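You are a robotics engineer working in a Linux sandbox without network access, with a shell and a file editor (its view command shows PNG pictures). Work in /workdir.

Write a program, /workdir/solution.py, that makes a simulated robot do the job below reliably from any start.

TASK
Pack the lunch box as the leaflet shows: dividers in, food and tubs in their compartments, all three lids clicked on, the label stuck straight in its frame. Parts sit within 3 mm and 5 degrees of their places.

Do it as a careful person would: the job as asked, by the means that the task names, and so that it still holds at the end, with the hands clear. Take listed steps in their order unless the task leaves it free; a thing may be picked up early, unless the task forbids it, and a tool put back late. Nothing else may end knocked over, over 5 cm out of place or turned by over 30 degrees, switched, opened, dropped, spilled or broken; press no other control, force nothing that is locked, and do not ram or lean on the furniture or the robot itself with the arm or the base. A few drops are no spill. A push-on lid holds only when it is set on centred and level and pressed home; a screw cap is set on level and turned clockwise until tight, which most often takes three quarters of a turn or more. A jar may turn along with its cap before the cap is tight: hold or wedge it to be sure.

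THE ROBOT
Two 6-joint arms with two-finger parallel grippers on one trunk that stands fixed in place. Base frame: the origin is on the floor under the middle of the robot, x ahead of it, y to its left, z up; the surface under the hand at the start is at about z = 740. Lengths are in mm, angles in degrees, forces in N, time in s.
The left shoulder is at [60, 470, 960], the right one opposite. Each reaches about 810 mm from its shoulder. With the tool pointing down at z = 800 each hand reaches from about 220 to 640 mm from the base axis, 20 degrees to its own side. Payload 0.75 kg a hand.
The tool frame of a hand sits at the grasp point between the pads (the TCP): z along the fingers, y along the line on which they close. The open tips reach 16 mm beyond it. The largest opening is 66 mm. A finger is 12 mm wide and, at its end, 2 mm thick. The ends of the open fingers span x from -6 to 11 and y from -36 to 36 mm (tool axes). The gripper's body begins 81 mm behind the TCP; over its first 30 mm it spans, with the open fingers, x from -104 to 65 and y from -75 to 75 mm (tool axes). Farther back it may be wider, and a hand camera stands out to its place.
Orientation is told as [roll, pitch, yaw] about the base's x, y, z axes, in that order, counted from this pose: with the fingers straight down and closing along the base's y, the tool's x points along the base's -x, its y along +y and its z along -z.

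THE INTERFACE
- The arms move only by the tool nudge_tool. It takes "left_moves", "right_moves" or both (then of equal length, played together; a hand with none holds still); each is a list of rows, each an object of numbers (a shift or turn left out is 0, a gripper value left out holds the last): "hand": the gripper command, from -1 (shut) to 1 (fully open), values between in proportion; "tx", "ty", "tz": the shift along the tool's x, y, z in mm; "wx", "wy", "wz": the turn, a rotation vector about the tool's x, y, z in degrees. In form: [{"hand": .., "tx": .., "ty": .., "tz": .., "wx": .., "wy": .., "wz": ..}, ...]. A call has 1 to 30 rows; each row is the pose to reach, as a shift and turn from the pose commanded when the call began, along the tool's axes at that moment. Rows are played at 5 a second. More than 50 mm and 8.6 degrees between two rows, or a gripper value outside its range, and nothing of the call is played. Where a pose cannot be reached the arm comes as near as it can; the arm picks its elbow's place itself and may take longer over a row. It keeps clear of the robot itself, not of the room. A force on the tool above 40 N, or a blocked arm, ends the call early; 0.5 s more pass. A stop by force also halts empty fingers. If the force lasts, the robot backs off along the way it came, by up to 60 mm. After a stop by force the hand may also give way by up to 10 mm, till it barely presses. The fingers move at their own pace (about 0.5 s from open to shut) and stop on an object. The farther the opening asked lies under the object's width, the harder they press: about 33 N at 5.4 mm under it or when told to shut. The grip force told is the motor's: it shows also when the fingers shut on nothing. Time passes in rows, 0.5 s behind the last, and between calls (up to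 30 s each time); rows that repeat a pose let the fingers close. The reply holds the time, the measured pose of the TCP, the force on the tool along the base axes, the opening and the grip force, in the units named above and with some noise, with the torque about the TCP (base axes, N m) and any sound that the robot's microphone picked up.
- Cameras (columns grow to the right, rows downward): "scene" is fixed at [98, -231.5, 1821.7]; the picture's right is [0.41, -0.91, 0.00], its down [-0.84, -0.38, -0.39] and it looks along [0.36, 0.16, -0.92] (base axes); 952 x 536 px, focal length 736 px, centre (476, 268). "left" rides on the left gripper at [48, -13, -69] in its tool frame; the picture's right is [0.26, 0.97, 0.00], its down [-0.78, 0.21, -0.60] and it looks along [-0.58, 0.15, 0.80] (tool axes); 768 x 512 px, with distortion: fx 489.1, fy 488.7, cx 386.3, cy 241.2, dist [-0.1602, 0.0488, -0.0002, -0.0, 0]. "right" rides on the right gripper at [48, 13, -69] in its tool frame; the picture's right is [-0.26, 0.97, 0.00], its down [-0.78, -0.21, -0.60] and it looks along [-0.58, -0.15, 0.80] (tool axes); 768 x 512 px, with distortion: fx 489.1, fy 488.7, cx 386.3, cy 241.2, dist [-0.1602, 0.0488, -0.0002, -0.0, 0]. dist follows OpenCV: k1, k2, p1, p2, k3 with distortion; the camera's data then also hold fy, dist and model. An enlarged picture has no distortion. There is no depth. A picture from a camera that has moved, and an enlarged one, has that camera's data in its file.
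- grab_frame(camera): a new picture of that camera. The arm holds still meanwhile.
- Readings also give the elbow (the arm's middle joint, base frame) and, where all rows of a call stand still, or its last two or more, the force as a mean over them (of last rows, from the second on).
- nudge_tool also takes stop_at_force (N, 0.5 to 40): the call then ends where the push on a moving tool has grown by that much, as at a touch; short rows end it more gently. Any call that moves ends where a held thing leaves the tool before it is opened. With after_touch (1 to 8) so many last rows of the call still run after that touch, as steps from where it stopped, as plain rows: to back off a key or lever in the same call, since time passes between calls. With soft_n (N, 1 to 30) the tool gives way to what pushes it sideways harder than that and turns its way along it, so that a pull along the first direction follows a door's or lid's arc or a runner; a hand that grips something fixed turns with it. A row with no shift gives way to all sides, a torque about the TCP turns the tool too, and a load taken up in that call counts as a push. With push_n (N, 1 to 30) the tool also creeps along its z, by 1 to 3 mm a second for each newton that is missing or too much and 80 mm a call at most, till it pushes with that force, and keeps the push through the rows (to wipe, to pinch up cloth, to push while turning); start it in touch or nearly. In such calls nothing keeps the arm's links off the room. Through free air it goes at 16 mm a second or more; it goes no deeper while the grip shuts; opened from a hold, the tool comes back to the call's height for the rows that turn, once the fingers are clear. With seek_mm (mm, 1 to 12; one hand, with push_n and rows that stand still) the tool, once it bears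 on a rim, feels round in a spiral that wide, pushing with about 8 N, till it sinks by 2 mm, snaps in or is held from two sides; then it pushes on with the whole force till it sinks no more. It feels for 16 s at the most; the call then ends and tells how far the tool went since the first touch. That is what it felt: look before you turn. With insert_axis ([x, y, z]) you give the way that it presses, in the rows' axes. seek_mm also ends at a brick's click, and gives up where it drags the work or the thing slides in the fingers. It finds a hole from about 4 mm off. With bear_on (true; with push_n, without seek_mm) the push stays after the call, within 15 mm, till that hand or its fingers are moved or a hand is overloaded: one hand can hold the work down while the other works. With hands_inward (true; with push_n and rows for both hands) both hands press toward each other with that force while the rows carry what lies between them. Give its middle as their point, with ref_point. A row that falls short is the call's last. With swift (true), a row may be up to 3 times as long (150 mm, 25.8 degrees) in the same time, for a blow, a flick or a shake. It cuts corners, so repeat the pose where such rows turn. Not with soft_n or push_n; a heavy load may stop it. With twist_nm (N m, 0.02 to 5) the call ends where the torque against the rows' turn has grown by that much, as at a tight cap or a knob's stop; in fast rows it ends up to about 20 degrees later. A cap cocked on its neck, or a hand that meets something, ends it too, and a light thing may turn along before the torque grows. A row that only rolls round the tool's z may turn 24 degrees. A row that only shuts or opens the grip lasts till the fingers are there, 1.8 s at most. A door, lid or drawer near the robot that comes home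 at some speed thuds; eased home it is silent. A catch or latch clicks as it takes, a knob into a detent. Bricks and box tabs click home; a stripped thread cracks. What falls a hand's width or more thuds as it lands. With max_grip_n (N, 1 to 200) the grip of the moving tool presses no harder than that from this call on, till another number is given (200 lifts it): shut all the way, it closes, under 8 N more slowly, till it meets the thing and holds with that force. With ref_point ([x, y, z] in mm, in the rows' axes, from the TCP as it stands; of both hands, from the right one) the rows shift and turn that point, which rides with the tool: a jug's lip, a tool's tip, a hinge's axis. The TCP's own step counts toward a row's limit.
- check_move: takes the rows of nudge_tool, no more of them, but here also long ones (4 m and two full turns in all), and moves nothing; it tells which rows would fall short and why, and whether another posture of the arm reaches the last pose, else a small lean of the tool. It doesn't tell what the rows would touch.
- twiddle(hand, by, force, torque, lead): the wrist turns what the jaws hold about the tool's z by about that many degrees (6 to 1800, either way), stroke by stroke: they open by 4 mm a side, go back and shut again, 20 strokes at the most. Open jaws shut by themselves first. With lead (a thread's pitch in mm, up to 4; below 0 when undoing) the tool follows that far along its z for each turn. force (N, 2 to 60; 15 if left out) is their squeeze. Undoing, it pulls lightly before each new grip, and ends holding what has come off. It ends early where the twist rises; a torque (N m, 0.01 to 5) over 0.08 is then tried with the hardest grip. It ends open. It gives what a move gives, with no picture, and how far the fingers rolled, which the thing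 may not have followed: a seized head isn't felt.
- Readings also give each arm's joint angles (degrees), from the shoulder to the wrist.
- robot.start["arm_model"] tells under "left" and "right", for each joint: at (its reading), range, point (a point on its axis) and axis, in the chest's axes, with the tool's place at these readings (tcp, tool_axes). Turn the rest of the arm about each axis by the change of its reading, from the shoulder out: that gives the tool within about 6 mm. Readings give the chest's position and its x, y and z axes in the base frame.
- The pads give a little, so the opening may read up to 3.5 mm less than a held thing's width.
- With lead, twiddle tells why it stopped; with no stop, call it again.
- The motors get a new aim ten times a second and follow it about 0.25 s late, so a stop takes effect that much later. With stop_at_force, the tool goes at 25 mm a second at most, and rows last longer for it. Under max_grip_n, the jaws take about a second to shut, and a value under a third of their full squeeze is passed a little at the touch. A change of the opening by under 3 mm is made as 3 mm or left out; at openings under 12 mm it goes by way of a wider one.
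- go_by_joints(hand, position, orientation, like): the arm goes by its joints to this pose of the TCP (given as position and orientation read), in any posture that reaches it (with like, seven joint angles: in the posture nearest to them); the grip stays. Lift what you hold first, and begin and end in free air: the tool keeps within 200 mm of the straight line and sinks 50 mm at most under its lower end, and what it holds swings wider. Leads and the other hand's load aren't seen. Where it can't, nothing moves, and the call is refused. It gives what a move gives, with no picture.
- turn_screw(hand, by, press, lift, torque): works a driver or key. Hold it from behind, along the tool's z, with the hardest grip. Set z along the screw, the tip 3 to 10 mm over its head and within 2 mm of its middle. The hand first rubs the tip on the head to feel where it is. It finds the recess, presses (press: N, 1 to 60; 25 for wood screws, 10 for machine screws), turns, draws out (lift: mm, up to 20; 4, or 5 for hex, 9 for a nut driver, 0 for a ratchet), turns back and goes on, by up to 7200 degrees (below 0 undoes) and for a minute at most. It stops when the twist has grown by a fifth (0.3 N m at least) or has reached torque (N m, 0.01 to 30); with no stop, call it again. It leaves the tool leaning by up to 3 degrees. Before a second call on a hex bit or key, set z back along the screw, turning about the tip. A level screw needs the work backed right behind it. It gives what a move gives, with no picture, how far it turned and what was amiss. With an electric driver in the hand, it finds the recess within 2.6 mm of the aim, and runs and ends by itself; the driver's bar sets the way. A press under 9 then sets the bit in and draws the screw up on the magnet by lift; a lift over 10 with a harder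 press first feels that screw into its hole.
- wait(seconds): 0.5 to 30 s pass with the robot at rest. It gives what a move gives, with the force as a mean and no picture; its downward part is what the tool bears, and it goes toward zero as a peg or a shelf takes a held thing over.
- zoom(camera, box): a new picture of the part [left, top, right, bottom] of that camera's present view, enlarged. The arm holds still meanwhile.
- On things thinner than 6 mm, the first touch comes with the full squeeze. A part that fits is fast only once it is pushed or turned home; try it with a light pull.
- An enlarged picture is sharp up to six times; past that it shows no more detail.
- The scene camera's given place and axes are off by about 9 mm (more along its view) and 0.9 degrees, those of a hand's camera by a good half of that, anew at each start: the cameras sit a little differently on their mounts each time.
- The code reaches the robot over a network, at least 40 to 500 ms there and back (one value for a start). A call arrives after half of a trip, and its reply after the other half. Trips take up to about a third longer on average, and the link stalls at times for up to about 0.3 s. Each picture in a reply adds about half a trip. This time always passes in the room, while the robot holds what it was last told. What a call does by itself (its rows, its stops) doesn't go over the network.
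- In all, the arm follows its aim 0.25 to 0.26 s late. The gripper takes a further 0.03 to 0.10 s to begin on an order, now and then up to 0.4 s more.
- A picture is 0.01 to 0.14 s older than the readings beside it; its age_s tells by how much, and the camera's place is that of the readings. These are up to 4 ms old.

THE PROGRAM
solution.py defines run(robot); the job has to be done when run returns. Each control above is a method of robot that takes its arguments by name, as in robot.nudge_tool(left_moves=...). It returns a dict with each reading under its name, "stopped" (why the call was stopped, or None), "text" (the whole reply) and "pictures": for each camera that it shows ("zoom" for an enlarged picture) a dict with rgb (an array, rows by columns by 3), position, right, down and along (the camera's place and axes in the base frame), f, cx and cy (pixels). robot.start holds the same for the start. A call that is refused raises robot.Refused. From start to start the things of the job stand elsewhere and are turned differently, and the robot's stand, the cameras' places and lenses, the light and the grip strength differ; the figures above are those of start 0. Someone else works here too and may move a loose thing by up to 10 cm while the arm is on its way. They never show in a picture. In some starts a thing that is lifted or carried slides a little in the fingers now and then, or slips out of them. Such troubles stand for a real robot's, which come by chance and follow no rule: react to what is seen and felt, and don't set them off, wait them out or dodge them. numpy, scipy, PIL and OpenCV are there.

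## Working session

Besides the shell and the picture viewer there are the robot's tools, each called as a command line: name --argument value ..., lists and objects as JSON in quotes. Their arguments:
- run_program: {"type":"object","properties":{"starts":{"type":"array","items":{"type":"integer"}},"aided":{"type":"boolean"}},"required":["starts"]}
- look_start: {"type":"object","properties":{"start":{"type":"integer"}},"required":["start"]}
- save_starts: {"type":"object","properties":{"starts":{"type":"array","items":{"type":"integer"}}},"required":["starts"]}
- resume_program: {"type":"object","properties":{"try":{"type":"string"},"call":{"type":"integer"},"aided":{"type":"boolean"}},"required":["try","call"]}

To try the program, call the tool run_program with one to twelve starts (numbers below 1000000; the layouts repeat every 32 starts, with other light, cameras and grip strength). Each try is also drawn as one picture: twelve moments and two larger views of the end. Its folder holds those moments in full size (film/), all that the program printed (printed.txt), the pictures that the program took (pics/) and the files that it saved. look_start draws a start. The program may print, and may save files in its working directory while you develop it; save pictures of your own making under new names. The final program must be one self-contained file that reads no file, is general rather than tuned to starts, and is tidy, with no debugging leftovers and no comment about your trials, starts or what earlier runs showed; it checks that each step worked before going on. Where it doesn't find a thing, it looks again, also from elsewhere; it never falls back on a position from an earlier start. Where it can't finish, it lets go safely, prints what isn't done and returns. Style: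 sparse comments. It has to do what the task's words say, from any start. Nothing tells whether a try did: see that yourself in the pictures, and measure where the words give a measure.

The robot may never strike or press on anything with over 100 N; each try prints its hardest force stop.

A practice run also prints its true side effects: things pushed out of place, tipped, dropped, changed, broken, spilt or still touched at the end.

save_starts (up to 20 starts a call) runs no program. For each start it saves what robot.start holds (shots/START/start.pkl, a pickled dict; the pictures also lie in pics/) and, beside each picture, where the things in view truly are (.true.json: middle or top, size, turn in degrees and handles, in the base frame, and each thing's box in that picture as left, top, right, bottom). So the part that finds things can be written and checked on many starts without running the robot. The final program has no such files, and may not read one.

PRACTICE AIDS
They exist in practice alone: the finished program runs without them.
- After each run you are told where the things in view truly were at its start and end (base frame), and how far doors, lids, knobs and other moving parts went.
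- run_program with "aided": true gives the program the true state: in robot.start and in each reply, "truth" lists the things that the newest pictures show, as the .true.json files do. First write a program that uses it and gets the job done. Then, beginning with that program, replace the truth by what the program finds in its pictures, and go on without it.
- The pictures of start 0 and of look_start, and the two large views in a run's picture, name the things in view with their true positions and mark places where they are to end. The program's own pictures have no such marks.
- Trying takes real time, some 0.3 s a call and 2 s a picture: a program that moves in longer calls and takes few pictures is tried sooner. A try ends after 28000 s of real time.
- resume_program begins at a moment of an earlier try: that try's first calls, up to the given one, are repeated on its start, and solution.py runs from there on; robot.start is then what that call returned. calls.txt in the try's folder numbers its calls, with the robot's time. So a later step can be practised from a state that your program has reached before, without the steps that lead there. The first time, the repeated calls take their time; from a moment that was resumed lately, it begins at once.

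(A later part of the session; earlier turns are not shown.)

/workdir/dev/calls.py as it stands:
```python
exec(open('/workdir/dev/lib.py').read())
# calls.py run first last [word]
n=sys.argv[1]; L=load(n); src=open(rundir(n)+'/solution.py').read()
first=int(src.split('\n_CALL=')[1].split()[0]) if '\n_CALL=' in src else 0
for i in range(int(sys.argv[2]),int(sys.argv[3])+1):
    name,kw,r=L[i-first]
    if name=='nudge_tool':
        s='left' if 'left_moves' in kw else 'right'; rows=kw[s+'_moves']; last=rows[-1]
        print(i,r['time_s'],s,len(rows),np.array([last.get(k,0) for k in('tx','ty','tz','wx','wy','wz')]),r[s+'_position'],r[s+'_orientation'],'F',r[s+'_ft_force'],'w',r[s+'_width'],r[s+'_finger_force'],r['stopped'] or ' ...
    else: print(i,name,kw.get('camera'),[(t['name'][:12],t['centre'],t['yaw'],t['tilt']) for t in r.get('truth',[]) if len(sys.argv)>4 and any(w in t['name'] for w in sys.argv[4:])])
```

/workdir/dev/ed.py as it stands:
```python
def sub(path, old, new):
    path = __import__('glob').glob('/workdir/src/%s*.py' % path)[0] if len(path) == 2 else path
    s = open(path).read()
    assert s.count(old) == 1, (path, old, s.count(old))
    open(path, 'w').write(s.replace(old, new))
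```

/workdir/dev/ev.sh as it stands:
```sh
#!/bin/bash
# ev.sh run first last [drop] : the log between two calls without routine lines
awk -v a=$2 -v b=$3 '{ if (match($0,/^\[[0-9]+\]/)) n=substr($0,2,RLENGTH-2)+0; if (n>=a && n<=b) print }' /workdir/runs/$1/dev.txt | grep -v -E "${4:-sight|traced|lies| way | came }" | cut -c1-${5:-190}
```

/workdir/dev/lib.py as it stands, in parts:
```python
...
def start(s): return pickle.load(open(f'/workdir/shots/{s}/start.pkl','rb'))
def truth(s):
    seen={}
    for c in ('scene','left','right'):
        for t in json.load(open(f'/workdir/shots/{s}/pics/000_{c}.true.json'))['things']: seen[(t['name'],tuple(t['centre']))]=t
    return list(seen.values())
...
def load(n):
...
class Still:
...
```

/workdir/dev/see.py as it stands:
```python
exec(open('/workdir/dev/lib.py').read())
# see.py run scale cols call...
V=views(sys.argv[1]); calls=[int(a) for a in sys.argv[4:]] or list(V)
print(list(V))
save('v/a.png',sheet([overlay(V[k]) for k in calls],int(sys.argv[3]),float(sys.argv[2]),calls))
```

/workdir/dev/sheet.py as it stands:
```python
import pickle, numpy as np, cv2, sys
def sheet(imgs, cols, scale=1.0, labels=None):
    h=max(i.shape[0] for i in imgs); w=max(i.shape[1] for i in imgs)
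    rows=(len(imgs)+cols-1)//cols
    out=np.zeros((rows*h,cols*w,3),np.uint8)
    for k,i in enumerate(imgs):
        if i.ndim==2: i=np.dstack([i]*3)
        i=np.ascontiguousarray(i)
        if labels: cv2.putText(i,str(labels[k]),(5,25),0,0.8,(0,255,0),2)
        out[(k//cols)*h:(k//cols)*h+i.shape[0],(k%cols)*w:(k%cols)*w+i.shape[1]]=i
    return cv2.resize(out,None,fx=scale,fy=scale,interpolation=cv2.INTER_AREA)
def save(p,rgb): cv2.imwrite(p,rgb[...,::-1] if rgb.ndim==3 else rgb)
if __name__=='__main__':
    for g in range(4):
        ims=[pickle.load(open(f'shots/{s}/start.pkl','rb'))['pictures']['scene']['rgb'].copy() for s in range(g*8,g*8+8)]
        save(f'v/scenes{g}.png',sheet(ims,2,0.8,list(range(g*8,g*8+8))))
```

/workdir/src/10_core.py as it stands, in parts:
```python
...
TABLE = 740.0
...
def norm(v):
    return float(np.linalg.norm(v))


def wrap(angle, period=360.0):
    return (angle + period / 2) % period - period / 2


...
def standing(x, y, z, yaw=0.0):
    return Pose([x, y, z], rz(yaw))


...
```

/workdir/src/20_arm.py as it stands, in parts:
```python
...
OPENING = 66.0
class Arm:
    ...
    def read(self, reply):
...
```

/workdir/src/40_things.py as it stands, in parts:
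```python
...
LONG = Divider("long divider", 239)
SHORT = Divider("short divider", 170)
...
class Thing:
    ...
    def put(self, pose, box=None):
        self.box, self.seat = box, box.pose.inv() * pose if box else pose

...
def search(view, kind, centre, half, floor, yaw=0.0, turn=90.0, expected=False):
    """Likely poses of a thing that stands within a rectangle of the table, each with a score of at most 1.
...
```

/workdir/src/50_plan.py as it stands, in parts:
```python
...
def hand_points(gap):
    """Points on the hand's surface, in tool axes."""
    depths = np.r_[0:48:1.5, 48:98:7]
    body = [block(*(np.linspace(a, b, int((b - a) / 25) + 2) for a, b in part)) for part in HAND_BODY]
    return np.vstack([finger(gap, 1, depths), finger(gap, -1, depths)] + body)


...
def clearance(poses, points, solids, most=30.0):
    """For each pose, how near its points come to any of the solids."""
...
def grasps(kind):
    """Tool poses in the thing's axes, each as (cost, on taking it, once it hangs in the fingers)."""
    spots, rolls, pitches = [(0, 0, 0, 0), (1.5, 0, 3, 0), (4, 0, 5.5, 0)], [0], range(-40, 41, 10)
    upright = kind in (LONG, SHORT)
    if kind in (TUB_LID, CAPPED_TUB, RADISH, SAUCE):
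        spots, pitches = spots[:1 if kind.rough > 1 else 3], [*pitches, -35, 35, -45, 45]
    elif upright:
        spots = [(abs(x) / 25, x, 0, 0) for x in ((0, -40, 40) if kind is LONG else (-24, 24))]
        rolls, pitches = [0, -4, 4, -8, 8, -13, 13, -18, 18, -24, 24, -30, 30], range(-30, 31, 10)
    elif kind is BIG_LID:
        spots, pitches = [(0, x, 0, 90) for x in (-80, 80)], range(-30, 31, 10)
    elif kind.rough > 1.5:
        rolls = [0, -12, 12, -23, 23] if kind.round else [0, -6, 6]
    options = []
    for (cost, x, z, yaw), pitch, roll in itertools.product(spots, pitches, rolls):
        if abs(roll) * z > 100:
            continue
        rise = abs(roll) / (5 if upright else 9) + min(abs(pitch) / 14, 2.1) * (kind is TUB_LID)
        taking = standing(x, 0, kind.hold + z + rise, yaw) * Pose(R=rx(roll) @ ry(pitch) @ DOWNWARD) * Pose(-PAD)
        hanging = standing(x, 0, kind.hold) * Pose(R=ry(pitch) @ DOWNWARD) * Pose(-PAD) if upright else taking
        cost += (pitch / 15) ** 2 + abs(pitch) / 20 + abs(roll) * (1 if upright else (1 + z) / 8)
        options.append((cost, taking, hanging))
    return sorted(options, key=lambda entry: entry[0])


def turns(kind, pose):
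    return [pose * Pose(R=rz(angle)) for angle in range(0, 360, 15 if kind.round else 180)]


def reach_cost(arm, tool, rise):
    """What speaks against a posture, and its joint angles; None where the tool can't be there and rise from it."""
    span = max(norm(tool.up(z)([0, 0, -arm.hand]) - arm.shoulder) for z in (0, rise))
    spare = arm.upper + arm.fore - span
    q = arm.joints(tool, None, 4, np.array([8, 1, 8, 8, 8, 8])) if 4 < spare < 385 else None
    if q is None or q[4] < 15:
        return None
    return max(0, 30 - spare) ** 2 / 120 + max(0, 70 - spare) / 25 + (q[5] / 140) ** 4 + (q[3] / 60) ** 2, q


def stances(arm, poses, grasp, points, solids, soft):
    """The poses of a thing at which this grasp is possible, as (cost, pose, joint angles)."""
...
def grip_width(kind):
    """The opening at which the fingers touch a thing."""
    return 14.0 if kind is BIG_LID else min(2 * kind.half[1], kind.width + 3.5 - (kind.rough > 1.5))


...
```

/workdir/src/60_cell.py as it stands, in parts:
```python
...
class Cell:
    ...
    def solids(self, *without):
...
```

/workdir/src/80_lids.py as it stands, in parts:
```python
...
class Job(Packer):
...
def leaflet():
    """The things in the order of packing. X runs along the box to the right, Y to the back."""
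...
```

```bash
cd /workdir && python3 dev/calls.py 042_start37 246 259 cream bite | cut -c1-220; python3 dev/see.py 042_start37 0.6 3 247 248 259 262 276 280 289 | cut -c1-10
```

```text
246 617.4 right 8 [113.98 -12.46  28.57   4.75 -10.2  -26.01] [370.2, -291.2, 826.5] [-22.6, 9.0, 105.0] F [4.0, 4.0, -3.6] w 33.1 4.1  
247 zoom scene [('cream lunch ', [306.0, -233.0, 765.0], -85.0, 0), ('chicken bite', [374.0, -288.0, 818.0], -49.0, 1), ('chicken bite', [266.0, 139.0, 758.0], -84.0, 0), ('chicken bite', [273.0, 72.0, 758.0], -84.0, 0)]
248 grab_frame right [('cream lunch ', [306.0, -233.0, 765.0], -85.0, 0), ('chicken bite', [374.0, -288.0, 818.0], -49.0, 1), ('chicken bite', [266.0, 139.0, 758.0], -84.0, 0), ('chicken bite', [273.0, 72.0, 758.0], -84.
249 621.1 right 4 [-5.84  9.43 13.57 -0.81  0.51 -0.23] [369.5, -290.5, 816.4] [-22.7, 9.0, 105.1] F [1.1, 0.7, 2.5] w 33.1 4.8  
250 623.0 right 4 [-1.96  5.14 14.24  0.08  0.41 -0.1 ] [369.1, -291.4, 800.8] [-22.4, 9.8, 105.0] F [0.5, -1.3, 3.4] w 33.1 4.7  
251 624.9 right 4 [ 0.16  5.   15.68  0.19  0.24  0.36] [372.5, -291.9, 785.3] [-23.4, 9.8, 104.8] F [1.2, 1.3, 2.3] w 33.1 4.6  
252 626.8 right 4 [-7.21 -0.5  13.32  0.78 -0.33 -0.1 ] [374.3, -290.5, 770.6] [-23.3, 9.9, 104.4] F [-3.0, -3.0, 4.6] w 33.1 4.2  
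253 628.1 right 1 [ 2.45  6.66  0.69 -0.63  0.62 -0.29] [373.8, -290.7, 770.1] [-23.2, 9.9, 104.2] F [-0.3, -1.6, 0.5] w 33.1 4.7  
254 629.3 right 1 [ 0.08  4.22  0.16 -0.42  0.15 -0.31] [372.6, -291.2, 769.3] [-23.4, 10.0, 104.3] F [2.1, 0.6, 2.7] w 32.8 4.1  
255 630.6 right 1 [-0.52 -2.66 -2.65  0.56 -0.26 -0.91] [372.1, -291.4, 769.2] [-23.3, 10.3, 104.8] F [4.3, 1.5, -0.6] w 32.8 3.7  
256 637.1 right 1 [0. 0. 0. 0. 0. 0.] [372.4, -291.0, 769.7] [-23.4, 10.1, 104.9] F [1.7, 0.6, 1.9] w 35.4 0.0  
257 639.3 right 5 [  1.9   -3.66 -28.28   0.45  -0.2    0.83] [358.6, -292.8, 789.1] [-22.7, 10.1, 104.9] F [3.2, 2.3, -8.4] w 37.7 0.1  
258 645.6 right 26 [ 254.62   34.68 -272.64  -23.83   17.53  120.8 ] [279.0, -528.0, 1066.1] [1.0, 0.3, -14.6] F [0.4, 0.3, -2.7] w 40.0 0.0  
259 zoom scene [('cream lunch ', [295.0, -238.0, 765.0], -83.0, 0), ('chicken bite', [369.0, -295.0, 758.0], -43.0, 0), ('chicken bite', [266.0, 139.0, 758.0], -84.0, 0), ('chicken bite', [273.0, 72.0, 758.0], -84.0, 0)]
[3, 4, 58,
```

```bash
cd /workdir && cat > dev/t_rel.py <<'EOF'
exec(open('/workdir/dev/lib.py').read())
import re
for d in sorted(glob.glob('/workdir/runs/%03d_*'%int(sys.argv[1]))):
    n=os.path.basename(d); txt=open(d+'/dev.txt').read(); L=load(n); out=[]
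    for blk in txt.split('== checkpoint')[1:]:
        m=re.search(r'\[(\d+)\] (croquette|rib|chicken bite|rice roll|radish tub|sauce tub) (left|right) boxed cost (\S+) lean (\S+)',blk); r=re.search(r'\[(\d+)\]    release',blk)
        if not(m and r): continue
        k=int(r[1]); s=m[3]; gap=(L[k+1][1][s+'_moves'][0]['hand']+1)*33
        bx=re.findall(r'sight box \[(.*?)\]',blk); mv=norm(np.array(bx[-1].split(),float)-np.array(bx[0].split(),float))
        short=gap-L[k+1][2][s+'_width']
        if short>1.0 or mv>2: print(n,k,m[2],m[4],m[5],'w %.1f gap %.1f got %.1f %.1f'%(L[k][2][s+'_width'],gap,L[k+1][2][s+'_width'],L[k+2][2][s+'_width']),'moved %.1f'%mv, L[k][2][s+'_orientation'])
        out.append(short)
    print(n,np.median(out) if out else '')
EOF
python3 dev/t_rel.py 42
```

```text
042_start12 0.0
042_start16 0.0
042_start17 
042_start2 0.0
042_start23 
042_start26 0.10000000000000142
042_start28 0.0
042_start29 0.09999999999999787
042_start3 0.0
042_start37 255 chicken bite 20.4 25 w 32.8 gap 39.8 got 35.4 37.7 moved 12.7 [-23.3, 10.3, 104.8]
042_start37 0.10000000000000142
042_start46 308 chicken bite 9.3 23 w 29.7 gap 40.7 got 39.6 40.8 moved 1.4 [-23.4, -0.1, 175.5]
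042_start46 0.0
042_start8 0.10000000000000142
```

View /workdir/v/a.png

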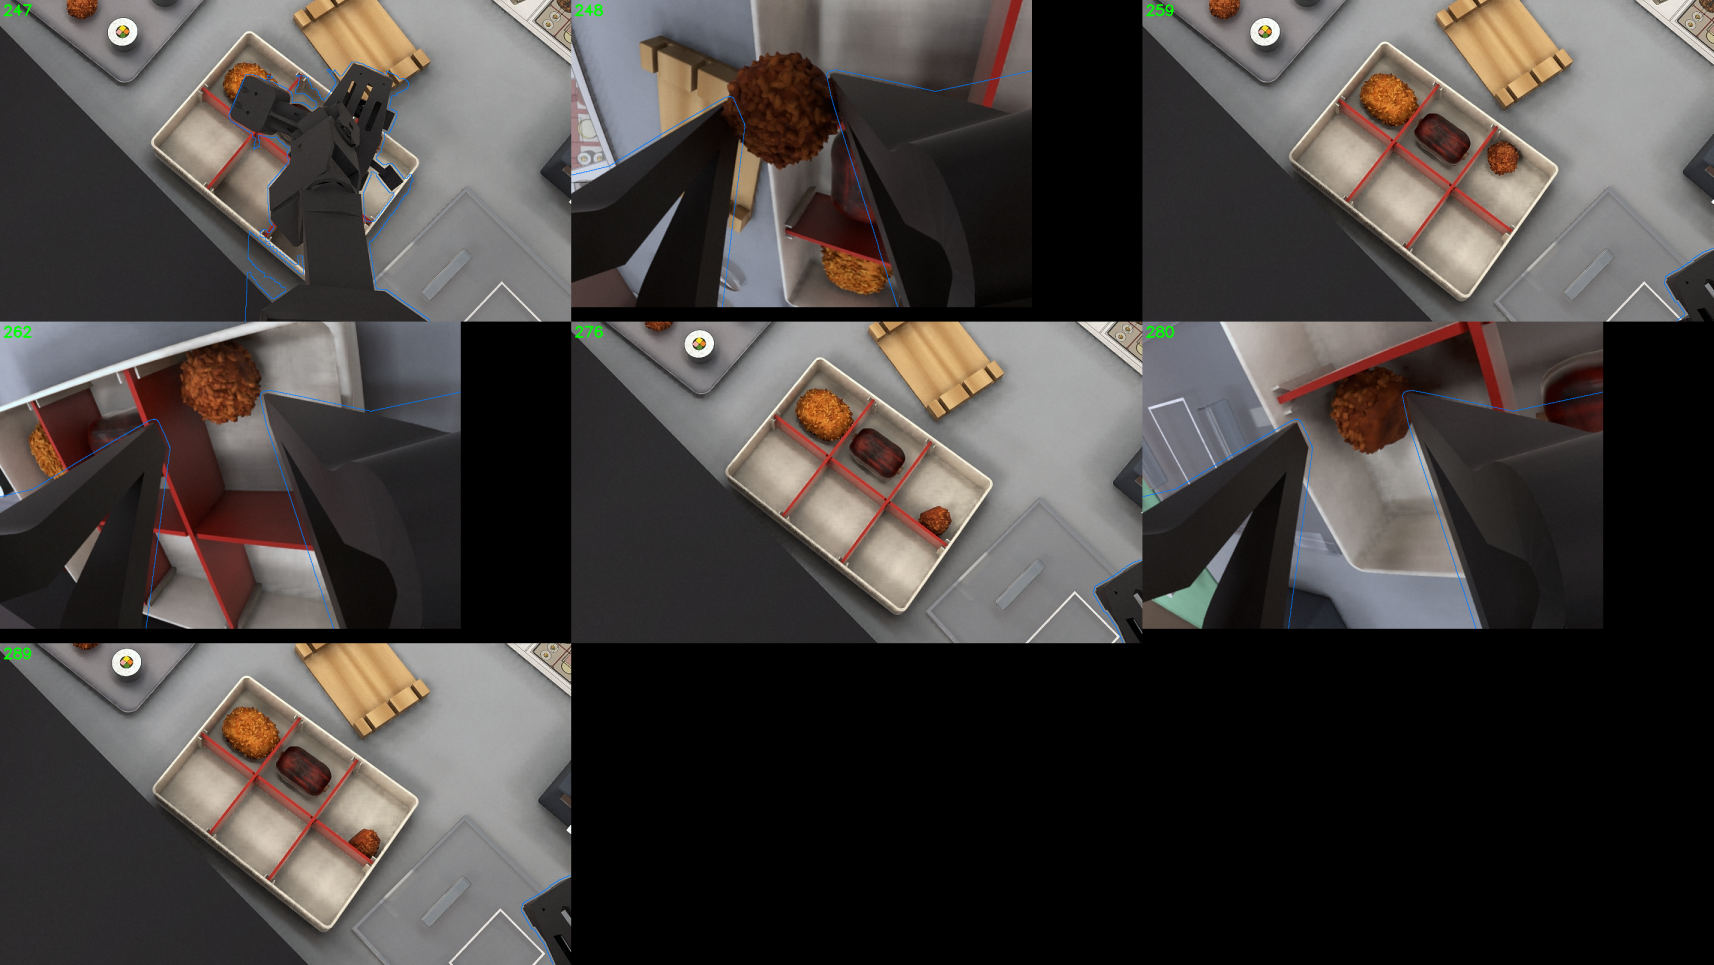

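```bash
cd /workdir && cat > dev/t_ends.py <<'EOF'
exec(open('/workdir/dev/lib.py').read())
def dbg(*a): pass
if len(sys.argv)>1: exec(open(sys.argv[1]).read())
def box_of(s):
    t=[x for x in truth(s) if 'cream' in x['name']][0]; return standing(*t['centre'][:2],TABLE,wrap(t['yaw']+45,180)-45)
for s in range(32):
    c=Job(Still(start(s)),leaflet()); c.box.put(box_of(s)); out=[]
    for t in c.things[:12]:
        kind=t.kind; goal=c.box.pose*t.place; best=(99,)
        if kind not in (LONG,SHORT):
            narrow=hand_points(min(OPENING,grip_width(kind)+2)); solids=c.solids()
            for (cost,taking,hanging),arm in itertools.product(grasps(kind),c.arms):
                if cost>best[0]: break
                for b,pose,q in stances(arm,turns(kind,goal),hanging,narrow,solids,[]):
                    if cost+b<best[0]: best=(cost+b,clearance([pose*hanging],narrow,solids)[0],q[4],arm.side[0])
            out.append('%4.1f/%3.1f/%2.0f%s'%best if len(best)>1 else 'none')
        t.put(goal,c.box)
    print('%2d'%s,c.box.pose.p[:2].astype(int),'%4.0f'%c.box.pose.yaw,' '.join(out))
EOF
time python3 dev/t_ends.py
```

```text
 0 [ 429 -148]  -93  8.3/2.0/74r  0.4/4.1/60r  5.6/3.6/30r  4.2/3.5/26r  1.4/3.4/50r  1.4/3.4/58r  1.6/3.4/63r  1.8/4.2/52r  1.8/4.2/44r
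 1 [ 331 -161] -104  5.9/2.0/57r  0.4/4.1/47r  7.7/2.6/16r  4.7/3.5/25r  1.4/3.4/37r  1.4/3.4/51r  1.4/3.4/53r  1.8/4.2/43r  1.8/4.2/35r
 2 [ 348 -179]  -86  5.9/2.0/56r  0.4/4.1/48r  6.2/3.6/20r  4.5/3.5/17r  1.4/3.4/40r  1.4/3.4/46r  1.4/3.4/49r  1.8/4.2/41r  1.8/4.2/36r
 3 [ 380 -140]  -99  6.8/2.0/67r  0.4/4.1/54r  7.1/2.6/17r  4.4/3.5/26r  1.4/3.4/44r  1.4/3.4/56r  1.4/3.4/59r  1.8/4.2/49r  1.8/4.2/40r
 4 [ 316 -143]  -82  5.9/2.0/57r  0.4/4.1/48r  6.3/3.6/21r  4.5/3.5/18r  1.4/3.4/40r  1.4/3.4/47r  1.4/3.4/50r  1.8/4.2/42r  1.8/4.2/36r
 5 [ 299 -238]  -85  5.9/2.0/45r  0.4/4.1/38r 15.4/0.5/19r  8.8/2.2/23r  1.4/3.4/32r  2.0/3.4/36r  1.4/3.4/39r  1.8/4.2/33r  1.8/4.2/28r
 6 [ 335 -204]  -88  5.9/2.0/52r  0.4/4.1/44r 10.8/2.1/23r  8.4/2.2/28r  1.4/3.4/37r  1.4/3.4/43r  1.4/3.4/46r  1.8/4.2/38r  1.8/4.2/33r
 7 [362 -85] -103  9.0/2.0/75r  0.4/4.1/58r  7.1/2.6/24r  4.4/3.5/34r  1.4/3.4/46r  1.4/3.4/62l  2.4/3.4/67r  1.8/4.2/54r  1.8/4.2/44r
 8 [ 366 -174]   -8  5.9/2.0/45r  0.4/4.1/50r  4.1/3.6/34r  5.8/3.5/39r  1.4/3.4/56r  1.4/3.4/34r  1.4/3.4/38r  1.8/4.2/43r  2.0/4.2/50r
 9 [ 376 -109]  -98  7.6/2.0/72r  0.4/4.1/57r  7.1/2.6/19r  4.4/3.5/29r  1.4/3.4/46r  1.4/3.4/60r  1.7/3.4/64r  1.8/4.2/52r  1.8/4.2/43r
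10 [297 -54]  -83  5.9/2.0/60l  0.4/4.1/58r  7.0/2.6/18r  4.4/3.5/28r  1.4/3.4/47r  1.6/3.4/53l  1.4/3.4/55l  1.9/4.2/51r  1.8/4.2/43r
11 [ 419 -227]  -76  5.9/2.0/58r  0.5/4.1/52r  4.4/3.6/17r  4.1/3.5/16r  1.4/3.4/47r  1.4/3.4/44r  1.4/3.4/49r  1.8/4.2/43r  1.8/4.2/40r
12 [ 342 -215]  -88  5.9/2.0/52r  0.4/4.1/44r 10.7/2.1/22r  8.5/2.2/27r  1.4/3.4/37r  1.4/3.4/42r  1.4/3.4/45r  1.8/4.2/38r  1.8/4.2/33r
13 [ 301 -120] -101  5.9/2.0/60r  0.4/4.1/48r  7.5/2.6/19r  4.6/3.5/28r  1.4/3.4/38r  1.4/3.4/53r  1.4/3.4/55r  1.8/4.2/45r  1.8/4.2/36r
14 [ 418 -158]   -4  5.9/2.0/50r  0.4/4.1/58r  4.0/3.6/44r  5.8/3.5/50r  2.2/3.4/67r  1.4/3.4/39r  1.4/3.4/43r  1.8/4.2/50r  2.1/4.2/59r
15 [ 357 -255]  -91  5.9/2.0/49r  0.4/4.1/42r 10.9/2.1/19r  8.6/2.2/24r  1.4/3.4/36r  1.4/3.4/40r  1.4/3.4/43r  1.8/4.2/36r  1.8/4.2/32r
16 [ 359 -168]   -5  5.9/2.0/45r  0.4/4.1/50r  4.1/3.6/35r  5.9/3.5/40r  1.4/3.4/56r  1.4/3.4/34r  1.4/3.4/37r  1.8/4.2/43r  2.1/4.2/50r
17 [ 382 -129]  -91  7.1/2.0/69r  0.4/4.1/56r  6.0/3.6/28r  4.3/3.5/25r  1.4/3.4/46r  1.4/3.4/56r  1.4/3.4/60r  1.8/4.2/49r  1.8/4.2/42r
18 [ 456 -185]  -89  7.6/2.0/72r  0.4/4.1/61r  5.0/3.6/27r  4.1/3.5/24r  1.4/3.4/52r  1.4/3.4/55r  1.4/3.4/60r  1.8/4.2/51r  1.8/4.2/45r
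19 [345  -5]  -90  5.9/2.0/59l  2.0/4.1/71r  6.1/3.6/42r  4.2/3.5/38r  1.4/3.4/56r  1.4/3.4/49l  1.4/3.4/52l  1.8/4.2/62r  1.8/4.2/51r
20 [ 344 -178] -100  5.9/2.0/57r  0.4/4.1/47r  9.1/1.7/18r  4.7/3.5/22r  1.4/3.4/37r  1.4/3.4/49r  1.4/3.4/51r  1.8/4.2/42r  1.8/4.2/35r
21 [ 371 -240]    6  5.9/2.0/37r  0.4/4.1/44r  4.2/3.6/40r  7.0/2.6/30r  1.4/3.4/52r  1.4/3.4/29r  1.4/3.4/32r  1.8/4.2/40r  2.3/4.2/49r
22 [383 -81]  -92 10.9/2.0/63r  0.6/4.1/63r  6.0/3.6/34r  4.3/3.5/30r  1.4/3.4/51r  1.7/3.4/64l  2.5/3.4/68r  1.8/4.2/55r  1.8/4.2/46r
23 [323 -86]  -79  6.8/2.0/67l  0.4/4.1/56r  5.8/3.6/27r  4.3/3.5/23r  1.4/3.4/47r  1.4/3.4/55r  1.4/3.4/58r  1.8/4.2/49r  1.8/4.2/41r
24 [ 364 -117]  -90  7.0/2.0/68r  0.4/4.1/56r  6.1/3.6/29r  4.4/3.5/25r  1.4/3.4/46r  1.4/3.4/56r  1.4/3.4/59r  1.8/4.2/49r  1.8/4.2/41r
25 [ 363 -167]  -86  5.9/2.0/59r  0.4/4.1/51r  5.9/3.6/22r  4.4/3.5/18r  1.4/3.4/43r  1.4/3.4/48r  1.4/3.4/52r  1.8/4.2/44r  1.8/4.2/38r
26 [ 409 -237] -106  5.9/2.0/59r  0.4/4.1/49r  8.9/1.7/17r  4.6/3.5/21r  1.4/3.4/40r  1.4/3.4/49r  1.4/3.4/52r  1.8/4.2/43r  1.8/4.2/36r
27 [ 380 -212]  -90  5.9/2.0/56r  0.4/4.1/48r  6.0/3.6/19r  4.5/3.5/16r  1.4/3.4/41r  1.4/3.4/45r  1.4/3.4/49r  1.8/4.2/41r  1.8/4.2/36r
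28 [ 445 -180]  -94  7.5/2.0/71r  0.4/4.1/59r  5.4/3.6/28r  4.2/3.5/24r  1.4/3.4/50r  1.4/3.4/56r  1.4/3.4/61r  1.8/4.2/50r  1.8/4.2/44r
29 [ 358 -126]  -90  6.5/2.0/65r  0.4/4.1/54r  6.2/3.6/27r  4.4/3.5/24r  1.4/3.4/44r  1.4/3.4/54r  1.4/3.4/58r  1.8/4.2/48r  1.8/4.2/40r
30 [ 334 -187]  -81  5.9/2.0/53r  0.4/4.1/46r  6.1/3.6/17r  8.4/2.2/26r  1.4/3.4/39r  1.4/3.4/43r  1.4/3.4/46r  1.8/4.2/39r  1.8/4.2/34r
31 [313 -39]  -91  5.9/2.0/61l  0.4/4.1/61r  7.0/2.6/23r  4.3/3.5/33r  1.4/3.4/48r  1.4/3.4/52l  1.4/3.4/54l  1.8/4.2/55r  1.8/4.2/45r
real	0m31.441s
user	0m31.364s
sys	0m0.138s
```

```bash
cd /workdir && cat > /tmp/e.py <<'EOF'
exec(open('dev/ed.py').read())
sub('50', """    if q is None or q[4] < 15:
        return None
    return max(0, 30 - spare) ** 2 / 120 + max(0, 70 - spare) / 25 + (q[5] / 140) ** 4 + (q[3] / 60) ** 2, q
""", """    if q is None or q[4] < 10:
        return None
    stretch = max(0, 30 - spare) ** 2 / 120 + max(0, 70 - spare) / 25
    return stretch + max(0, 16 - q[4]) / 4 + (q[5] / 140) ** 4 + (q[3] / 60) ** 2, q
""")
sub('50', """        rolls = [0, -12, 12, -23, 23] if kind.round else [0, -6, 6]
""", """        rolls, pitches = [0, -12, 12, -20, 20, -23, 23] if kind.round else [0, -6, 6], [*pitches, -5, 5]
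""")
EOF
python3 /tmp/e.py; time python3 dev/t_ends.py | cut -c1-75
```

```text
 0 [ 429 -148]  -93  8.3/2.0/74r  0.4/4.1/60r  5.6/3.6/30r  4.2/3.5/26r  1.
 1 [ 331 -161] -104  5.9/2.0/57r  0.4/4.1/47r  6.9/2.5/23r  4.7/3.5/25r  1.
 2 [ 348 -179]  -86  5.9/2.0/56r  0.4/4.1/48r  6.2/3.6/20r  4.5/3.5/17r  1.
 3 [ 380 -140]  -99  6.8/2.0/67r  0.4/4.1/54r  6.7/2.5/24r  4.4/3.5/26r  1.
 4 [ 316 -143]  -82  5.9/2.0/57r  0.4/4.1/48r  6.3/3.6/21r  4.5/3.5/18r  1.
 5 [ 299 -238]  -85  5.9/2.0/45r  0.4/4.1/38r 10.1/2.0/14r  6.3/3.1/17r  1.
 6 [ 335 -204]  -88  5.9/2.0/52r  0.4/4.1/44r  8.0/2.5/12r  5.2/3.5/14r  1.
 7 [362 -85] -103  8.5/2.7/66r  0.4/4.1/58r  6.6/2.5/31r  4.4/3.5/34r  1.4/
 8 [ 366 -174]   -8  5.9/2.0/45r  0.4/4.1/50r  4.1/3.6/34r  5.8/3.5/39r  1.
 9 [ 376 -109]  -98  7.6/2.0/72r  0.4/4.1/57r  6.6/2.5/27r  4.4/3.5/29r  1.
10 [297 -54]  -83  5.9/2.0/60l  0.4/4.1/58r  6.6/2.5/25r  4.4/3.5/28r  1.4/
11 [ 419 -227]  -76  5.9/2.0/58r  0.5/4.1/52r  4.4/3.6/17r  4.1/3.5/16r  1.
12 [ 342 -215]  -88  5.9/2.0/52r  0.4/4.1/44r  8.2/2.5/11r  5.4/3.5/14r  1.
13 [ 301 -120] -101  5.9/2.0/60r  0.4/4.1/48r  6.9/2.5/26r  4.6/3.5/28r  1.
14 [ 418 -158]   -4  5.9/2.0/50r  0.4/4.1/58r  4.0/3.6/44r  5.8/3.5/50r  2.
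15 [ 357 -255]  -91  5.9/2.0/49r  0.4/4.1/42r  8.8/2.0/16r  5.9/3.1/18r  1.
16 [ 359 -168]   -5  5.9/2.0/45r  0.4/4.1/50r  4.1/3.6/35r  5.9/3.5/40r  1.
17 [ 382 -129]  -91  7.1/2.0/69r  0.4/4.1/56r  6.0/3.6/28r  4.3/3.5/25r  1.
18 [ 456 -185]  -89  7.6/2.0/72r  0.4/4.1/61r  5.0/3.6/27r  4.1/3.5/24r  1.
19 [345  -5]  -90  5.9/2.0/59l  2.0/4.1/71r  6.1/3.6/42r  4.2/3.5/38r  1.4/
20 [ 344 -178] -100  5.9/2.0/57r  0.4/4.1/47r  6.9/2.5/19r  4.7/3.5/22r  1.
21 [ 371 -240]    6  5.9/2.0/37r  0.4/4.1/44r  4.2/3.6/40r  7.0/2.6/30r  1.
22 [383 -81]  -92 10.4/2.7/72r  0.6/4.1/63r  6.0/3.6/34r  4.3/3.5/30r  1.4/
23 [323 -86]  -79  6.8/2.0/67l  0.4/4.1/56r  5.8/3.6/27r  4.3/3.5/23r  1.4/
24 [ 364 -117]  -90  7.0/2.0/68r  0.4/4.1/56r  6.1/3.6/29r  4.4/3.5/25r  1.
25 [ 363 -167]  -86  5.9/2.0/59r  0.4/4.1/51r  5.9/3.6/22r  4.4/3.5/18r  1.
26 [ 409 -237] -106  5.9/2.0/59r  0.4/4.1/49r  6.8/2.5/18r  4.6/3.5/21r  1.
27 [ 380 -212]  -90  5.9/2.0/56r  0.4/4.1/48r  6.0/3.6/19r  4.5/3.5/16r  1.
28 [ 445 -180]  -94  7.5/2.0/71r  0.4/4.1/59r  5.4/3.6/28r  4.2/3.5/24r  1.
29 [ 358 -126]  -90  6.5/2.0/65r  0.4/4.1/54r  6.2/3.6/27r  4.4/3.5/24r  1.
30 [ 334 -187]  -81  5.9/2.0/53r  0.4/4.1/46r  6.1/3.6/17r  5.1/3.5/14r  1.
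31 [313 -39]  -91  5.9/2.0/61l  0.4/4.1/61r  6.6/2.5/30r  4.3/3.5/33r  1.4/
real	0m47.558s
user	0m47.535s
sys	0m0.045s
```

```bash
cd /workdir && dev/ev.sh 042_start28 315 329 | head -20;  dev/ev.sh 042_start28 440 460 | head -20; dev/ev.sh 042_start28 545 570 | head -40; tail -24 runs/042_start28/dev.txt | grep File;  dev/ev.sh 042_start28 70 92; dev/ev.sh 042_start16 100 120; dev/ev.sh 042_start46 335 360
```

```text
[317]    spot [-0.34 -2.48  0.  ]
[323]       lower [-0.4   1.94 -2.49  0.05  0.09  0.69] [ -6.2 -11.6   2.2]
[327]    grip [ 0.63  2.65  7.86  0.69 -0.19 -0.06] width 25.6 force 2.9
[328]    mishap the fingers missed the chicken bite
[441]    release [-0.41 -0.65  0.71 -0.35  0.41  0.07] [-6.8 -6.1  1.6]
== checkpoint 445 t 918.2
[445] rice roll right boxed cost 8.1 lean 0 [ 417.51 -105.13  744.  ] [43.84 44.67 77.24  4.36 56.68 48.21] [43.86 45.34 75.91  4.36 57.34 48.23]
[448]    trim [-0.12  0.05 -0.    0.21  0.17 -0.01] 52 138
[450]       lower [-1.34 -0.74 -2.01  0.02  0.06 -0.12] [-1.4 -2.2  2.1]
[451]       lower [ 2.79  4.25  6.27  0.57 -0.67  0.11] [-3.1 -3.7  6. ]
== checkpoint 453 t 938.8
[453] rice roll right boxed cost 4.5 lean 0 [ 417.53 -105.13  744.  ] [43.87 45.24 76.1   4.36 57.25 48.26] [43.86 45.34 75.9   4.36 57.35 48.24]
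[456]    trim [-0.22  0.03 -0.09  0.23  0.18 -0.01] 56 128
[460]       lower [-0.89 -1.58 -2.77 -0.49 -0.01  0.15] [-2.1 -1.1  2.6]
[551]       lower [-1.2   0.17 -1.3  -0.11  0.13 -0.12] [0.7 0.2 2.4]
[552]       lower [-0.76  0.15 -0.3  -0.08  0.15  0.11] [0.5 2.  2.5]
[553]       lower [-0.36  0.19  0.64  0.33  0.21 -0.24] [1.4 1.8 1.5]
[553]    release [-0.36  0.19  2.14  0.33  0.21 -0.24] [1.4 1.8 1.5]
== checkpoint 556 t 1133.2
[558] tub lid left relay cost 14.7 lean 35 [ 294. -102.  740.] None [ 66.72  49.37  80.84  15.79  15.47 155.1 ]
[561]    spot [ 4.5 -1.5  0. ]
FAILED the left hand can't reach along a straight line
Traceback (most recent call last):
  File "solution.py", line 2248, in run
    for tub in c.of_kind(RADISH, SAUCE): c.cap(tub, contents)
                                         ~~~~~^^^^^^^^^^^^^^^
  File "solution.py", line 1999, in cap
    if self.clicked_on(lid):
       ~~~~~~~~~~~~~~~^^^^^
  File "solution.py", line 1986, in clicked_on
    self.fetch(lid)
    ~~~~~~~~~~^^^^^
  File "solution.py", line 1863, in fetch
    if self.move(thing, aside) or aside:
       ~~~~~~~~~^^^^^^^^^^^^^^
  File "solution.py", line 1832, in move
    held = self.take(thing, plan)
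  File "solution.py", line 1609, in take
    self.lower(arm, tool, 14 if thing.box else 45)
    ~~~~~~~~~~^^^^^^^^^^^^^^^^^^^^^^^^^^^^^^^^^^^^
  File "solution.py", line 1627, in lower
    done = arm.go(stage, speed=45)
  File "solution.py", line 466, in go
    path += self.line(goal, speed, path[-1] if path else None)
            ~~~~~~~~~^^^^^^^^^^^^^^^^^^^^^^^^^^^^^^^^^^^^^^^^^
  File "solution.py", line 459, in line
    raise Failed("the %s hand can't reach along a straight line" % self.side)
<run_path>.Failed: the left hand can't reach along a straight line
real 1713 s, cpu 102 s, sim 1157.1
  File "solution.py", line 1999, in cap
  File "solution.py", line 1986, in clicked_on
  File "solution.py", line 1863, in fetch
  File "solution.py", line 1832, in move
  File "solution.py", line 1609, in take
  File "solution.py", line 1627, in lower
  File "solution.py", line 466, in go
  File "solution.py", line 459, in line
[72]       lower [ 1.7   0.16 -2.14 -0.03 -0.04 -0.06] [-10.2  -3.5   2. ]
[73]    grip [ 2.15  1.42 -1.7   0.32 -0.16 -0.2 ] width 3.2 force 33.0
[77]    trim [ 0.1  -0.49  0.29 -0.11 -0.01 -0.  ] 46 46
[77]    pivoted -1.2 fit 0.91 vis 0.22 [([445.0, -180.0, 765.0], -94.0, 0)]
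[80]       slot 1 [-1.08 -0.07 -1.23 -0.   -0.08  0.25] [-1.6 -0.1  1. ]
[81]       slot 1 [-1.49  2.78 -0.12  0.01  0.08  0.39] [ 6.5  4.6 -2.4]
[82]       slot 1 [ 1.52  0.71  3.46  0.42 -0.21 -0.22] [-6.2 -3.4  2.3]
[83]       lower [ 0.86 -1.34  0.01  0.12  0.03 -0.39] [-2.7 -2.2  3.4]
[84]       lower [ 1.65 -0.24  2.14  0.19 -0.02 -0.22] [ 2.1 -0.2  5.8]
[85]       lower [ 5.16  2.23 14.27  0.86 -1.4  -0.14] [-0.9 -3.  23.2]
[88]    trim [-0.07  0.03  0.05  0.02  0.03 -0.06] 34 34
[88]    pivoted -11.9 fit 0.94 vis 0.19 [([439.0, -176.0, 817.0], -94.0, 10)]
[92]       slot 1 [-1.01  1.   -4.23  0.11  0.24  0.37] [1.6 1.3 3.5]
[100]       lower [-0.14 -1.02 -1.92  0.04  0.05 -0.26] [-12.6  -6.9   3. ]
[101]    grip [ 0.57 -0.41 -2.01  0.14  0.05 -0.15] width 1.8 force 33.1
[105]    trim [-0.21 -0.11 -0.18 -0.03  0.03  0.03] 82 152
[105]    pivoted 0.2 fit 0.98 vis 0.33 [([317.0, -164.0, 827.0], -95.0, 1)]
[111]       slot 1 [ 0.61  0.13  0.34 -0.04 -0.2   0.19] [0.7 1.1 2.8]
[112]       slot 1 [-1.15  1.7   1.68  0.32 -0.4   0.48] [ 3.2  3.7 -4.6]
[113]       slot 1 [ 2.12  1.7   2.49  0.63 -0.36 -0.33] [-4.4 -3.5  4.1]
[114]       lower [ 5.07  2.73  9.3   1.07 -1.02 -0.5 ] [-5.8 -6.9 18.4]
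[117]    trim [ 0.26  0.34  0.31  0.06 -0.01 -0.12] 82 152
[117]    pivoted 5.2 fit 1.00 vis 0.33 [([315.0, -163.0, 825.0], -95.0, 5)]
[335]    spot [ 0.54 -1.93  0.  ]
[337]       lower [-1.32 -2.37 -3.34 -0.6   0.23 -0.14] [-3.  -4.8  2.3]
[340]    grip [ 1.74  3.98  6.39  0.61 -0.37 -0.14] width 32.7 force 2.8
[343]    trim [ 0.4  -0.3  -0.53  0.47  0.26  0.07] 56 92
[343]    in hand [-1.31 -0.11 -0.29  0.    0.   -0.  ] fit 0.92 vis 0.60 [ 500.85 -136.38  801.07] -35.0 1.4 [([500.0, -135.0, 814.0], -126.0, 2)]
   <call 347 t=773.0> stopped in row 1 (right hand): the held thing left the tool; the commanded pose is now the measured one []
   <call 348 t=774.3> stopped in row 1 (right hand): the held thing left the tool; the commanded pose is now the measured one []
[351]       lower [ 0.34 -0.7  -1.04 -0.09 -0.1   0.06] [ 2.  -0.4  2.6]
[352]       lower [ 0.08  0.91 -1.15  0.22  0.07 -0.15] [1.  0.5 1.5]
[353]       lower [ 0.41  0.72  6.23  0.3  -0.14  0.04] [-5.2 -5.4  9.9]
== checkpoint 355 t 788.2
[356] chicken bite right boxed cost 25.3 lean 10 [ 501.7  -138.95  744.  ] [ 34.06  47.56  72.22  10.14  54.92 118.27] [ 33.52  48.06  71.21   9.6   54.75 123.01]
[359]    trim [ 0.02 -0.12 -1.4   0.08  0.05  0.04] 61 143
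```

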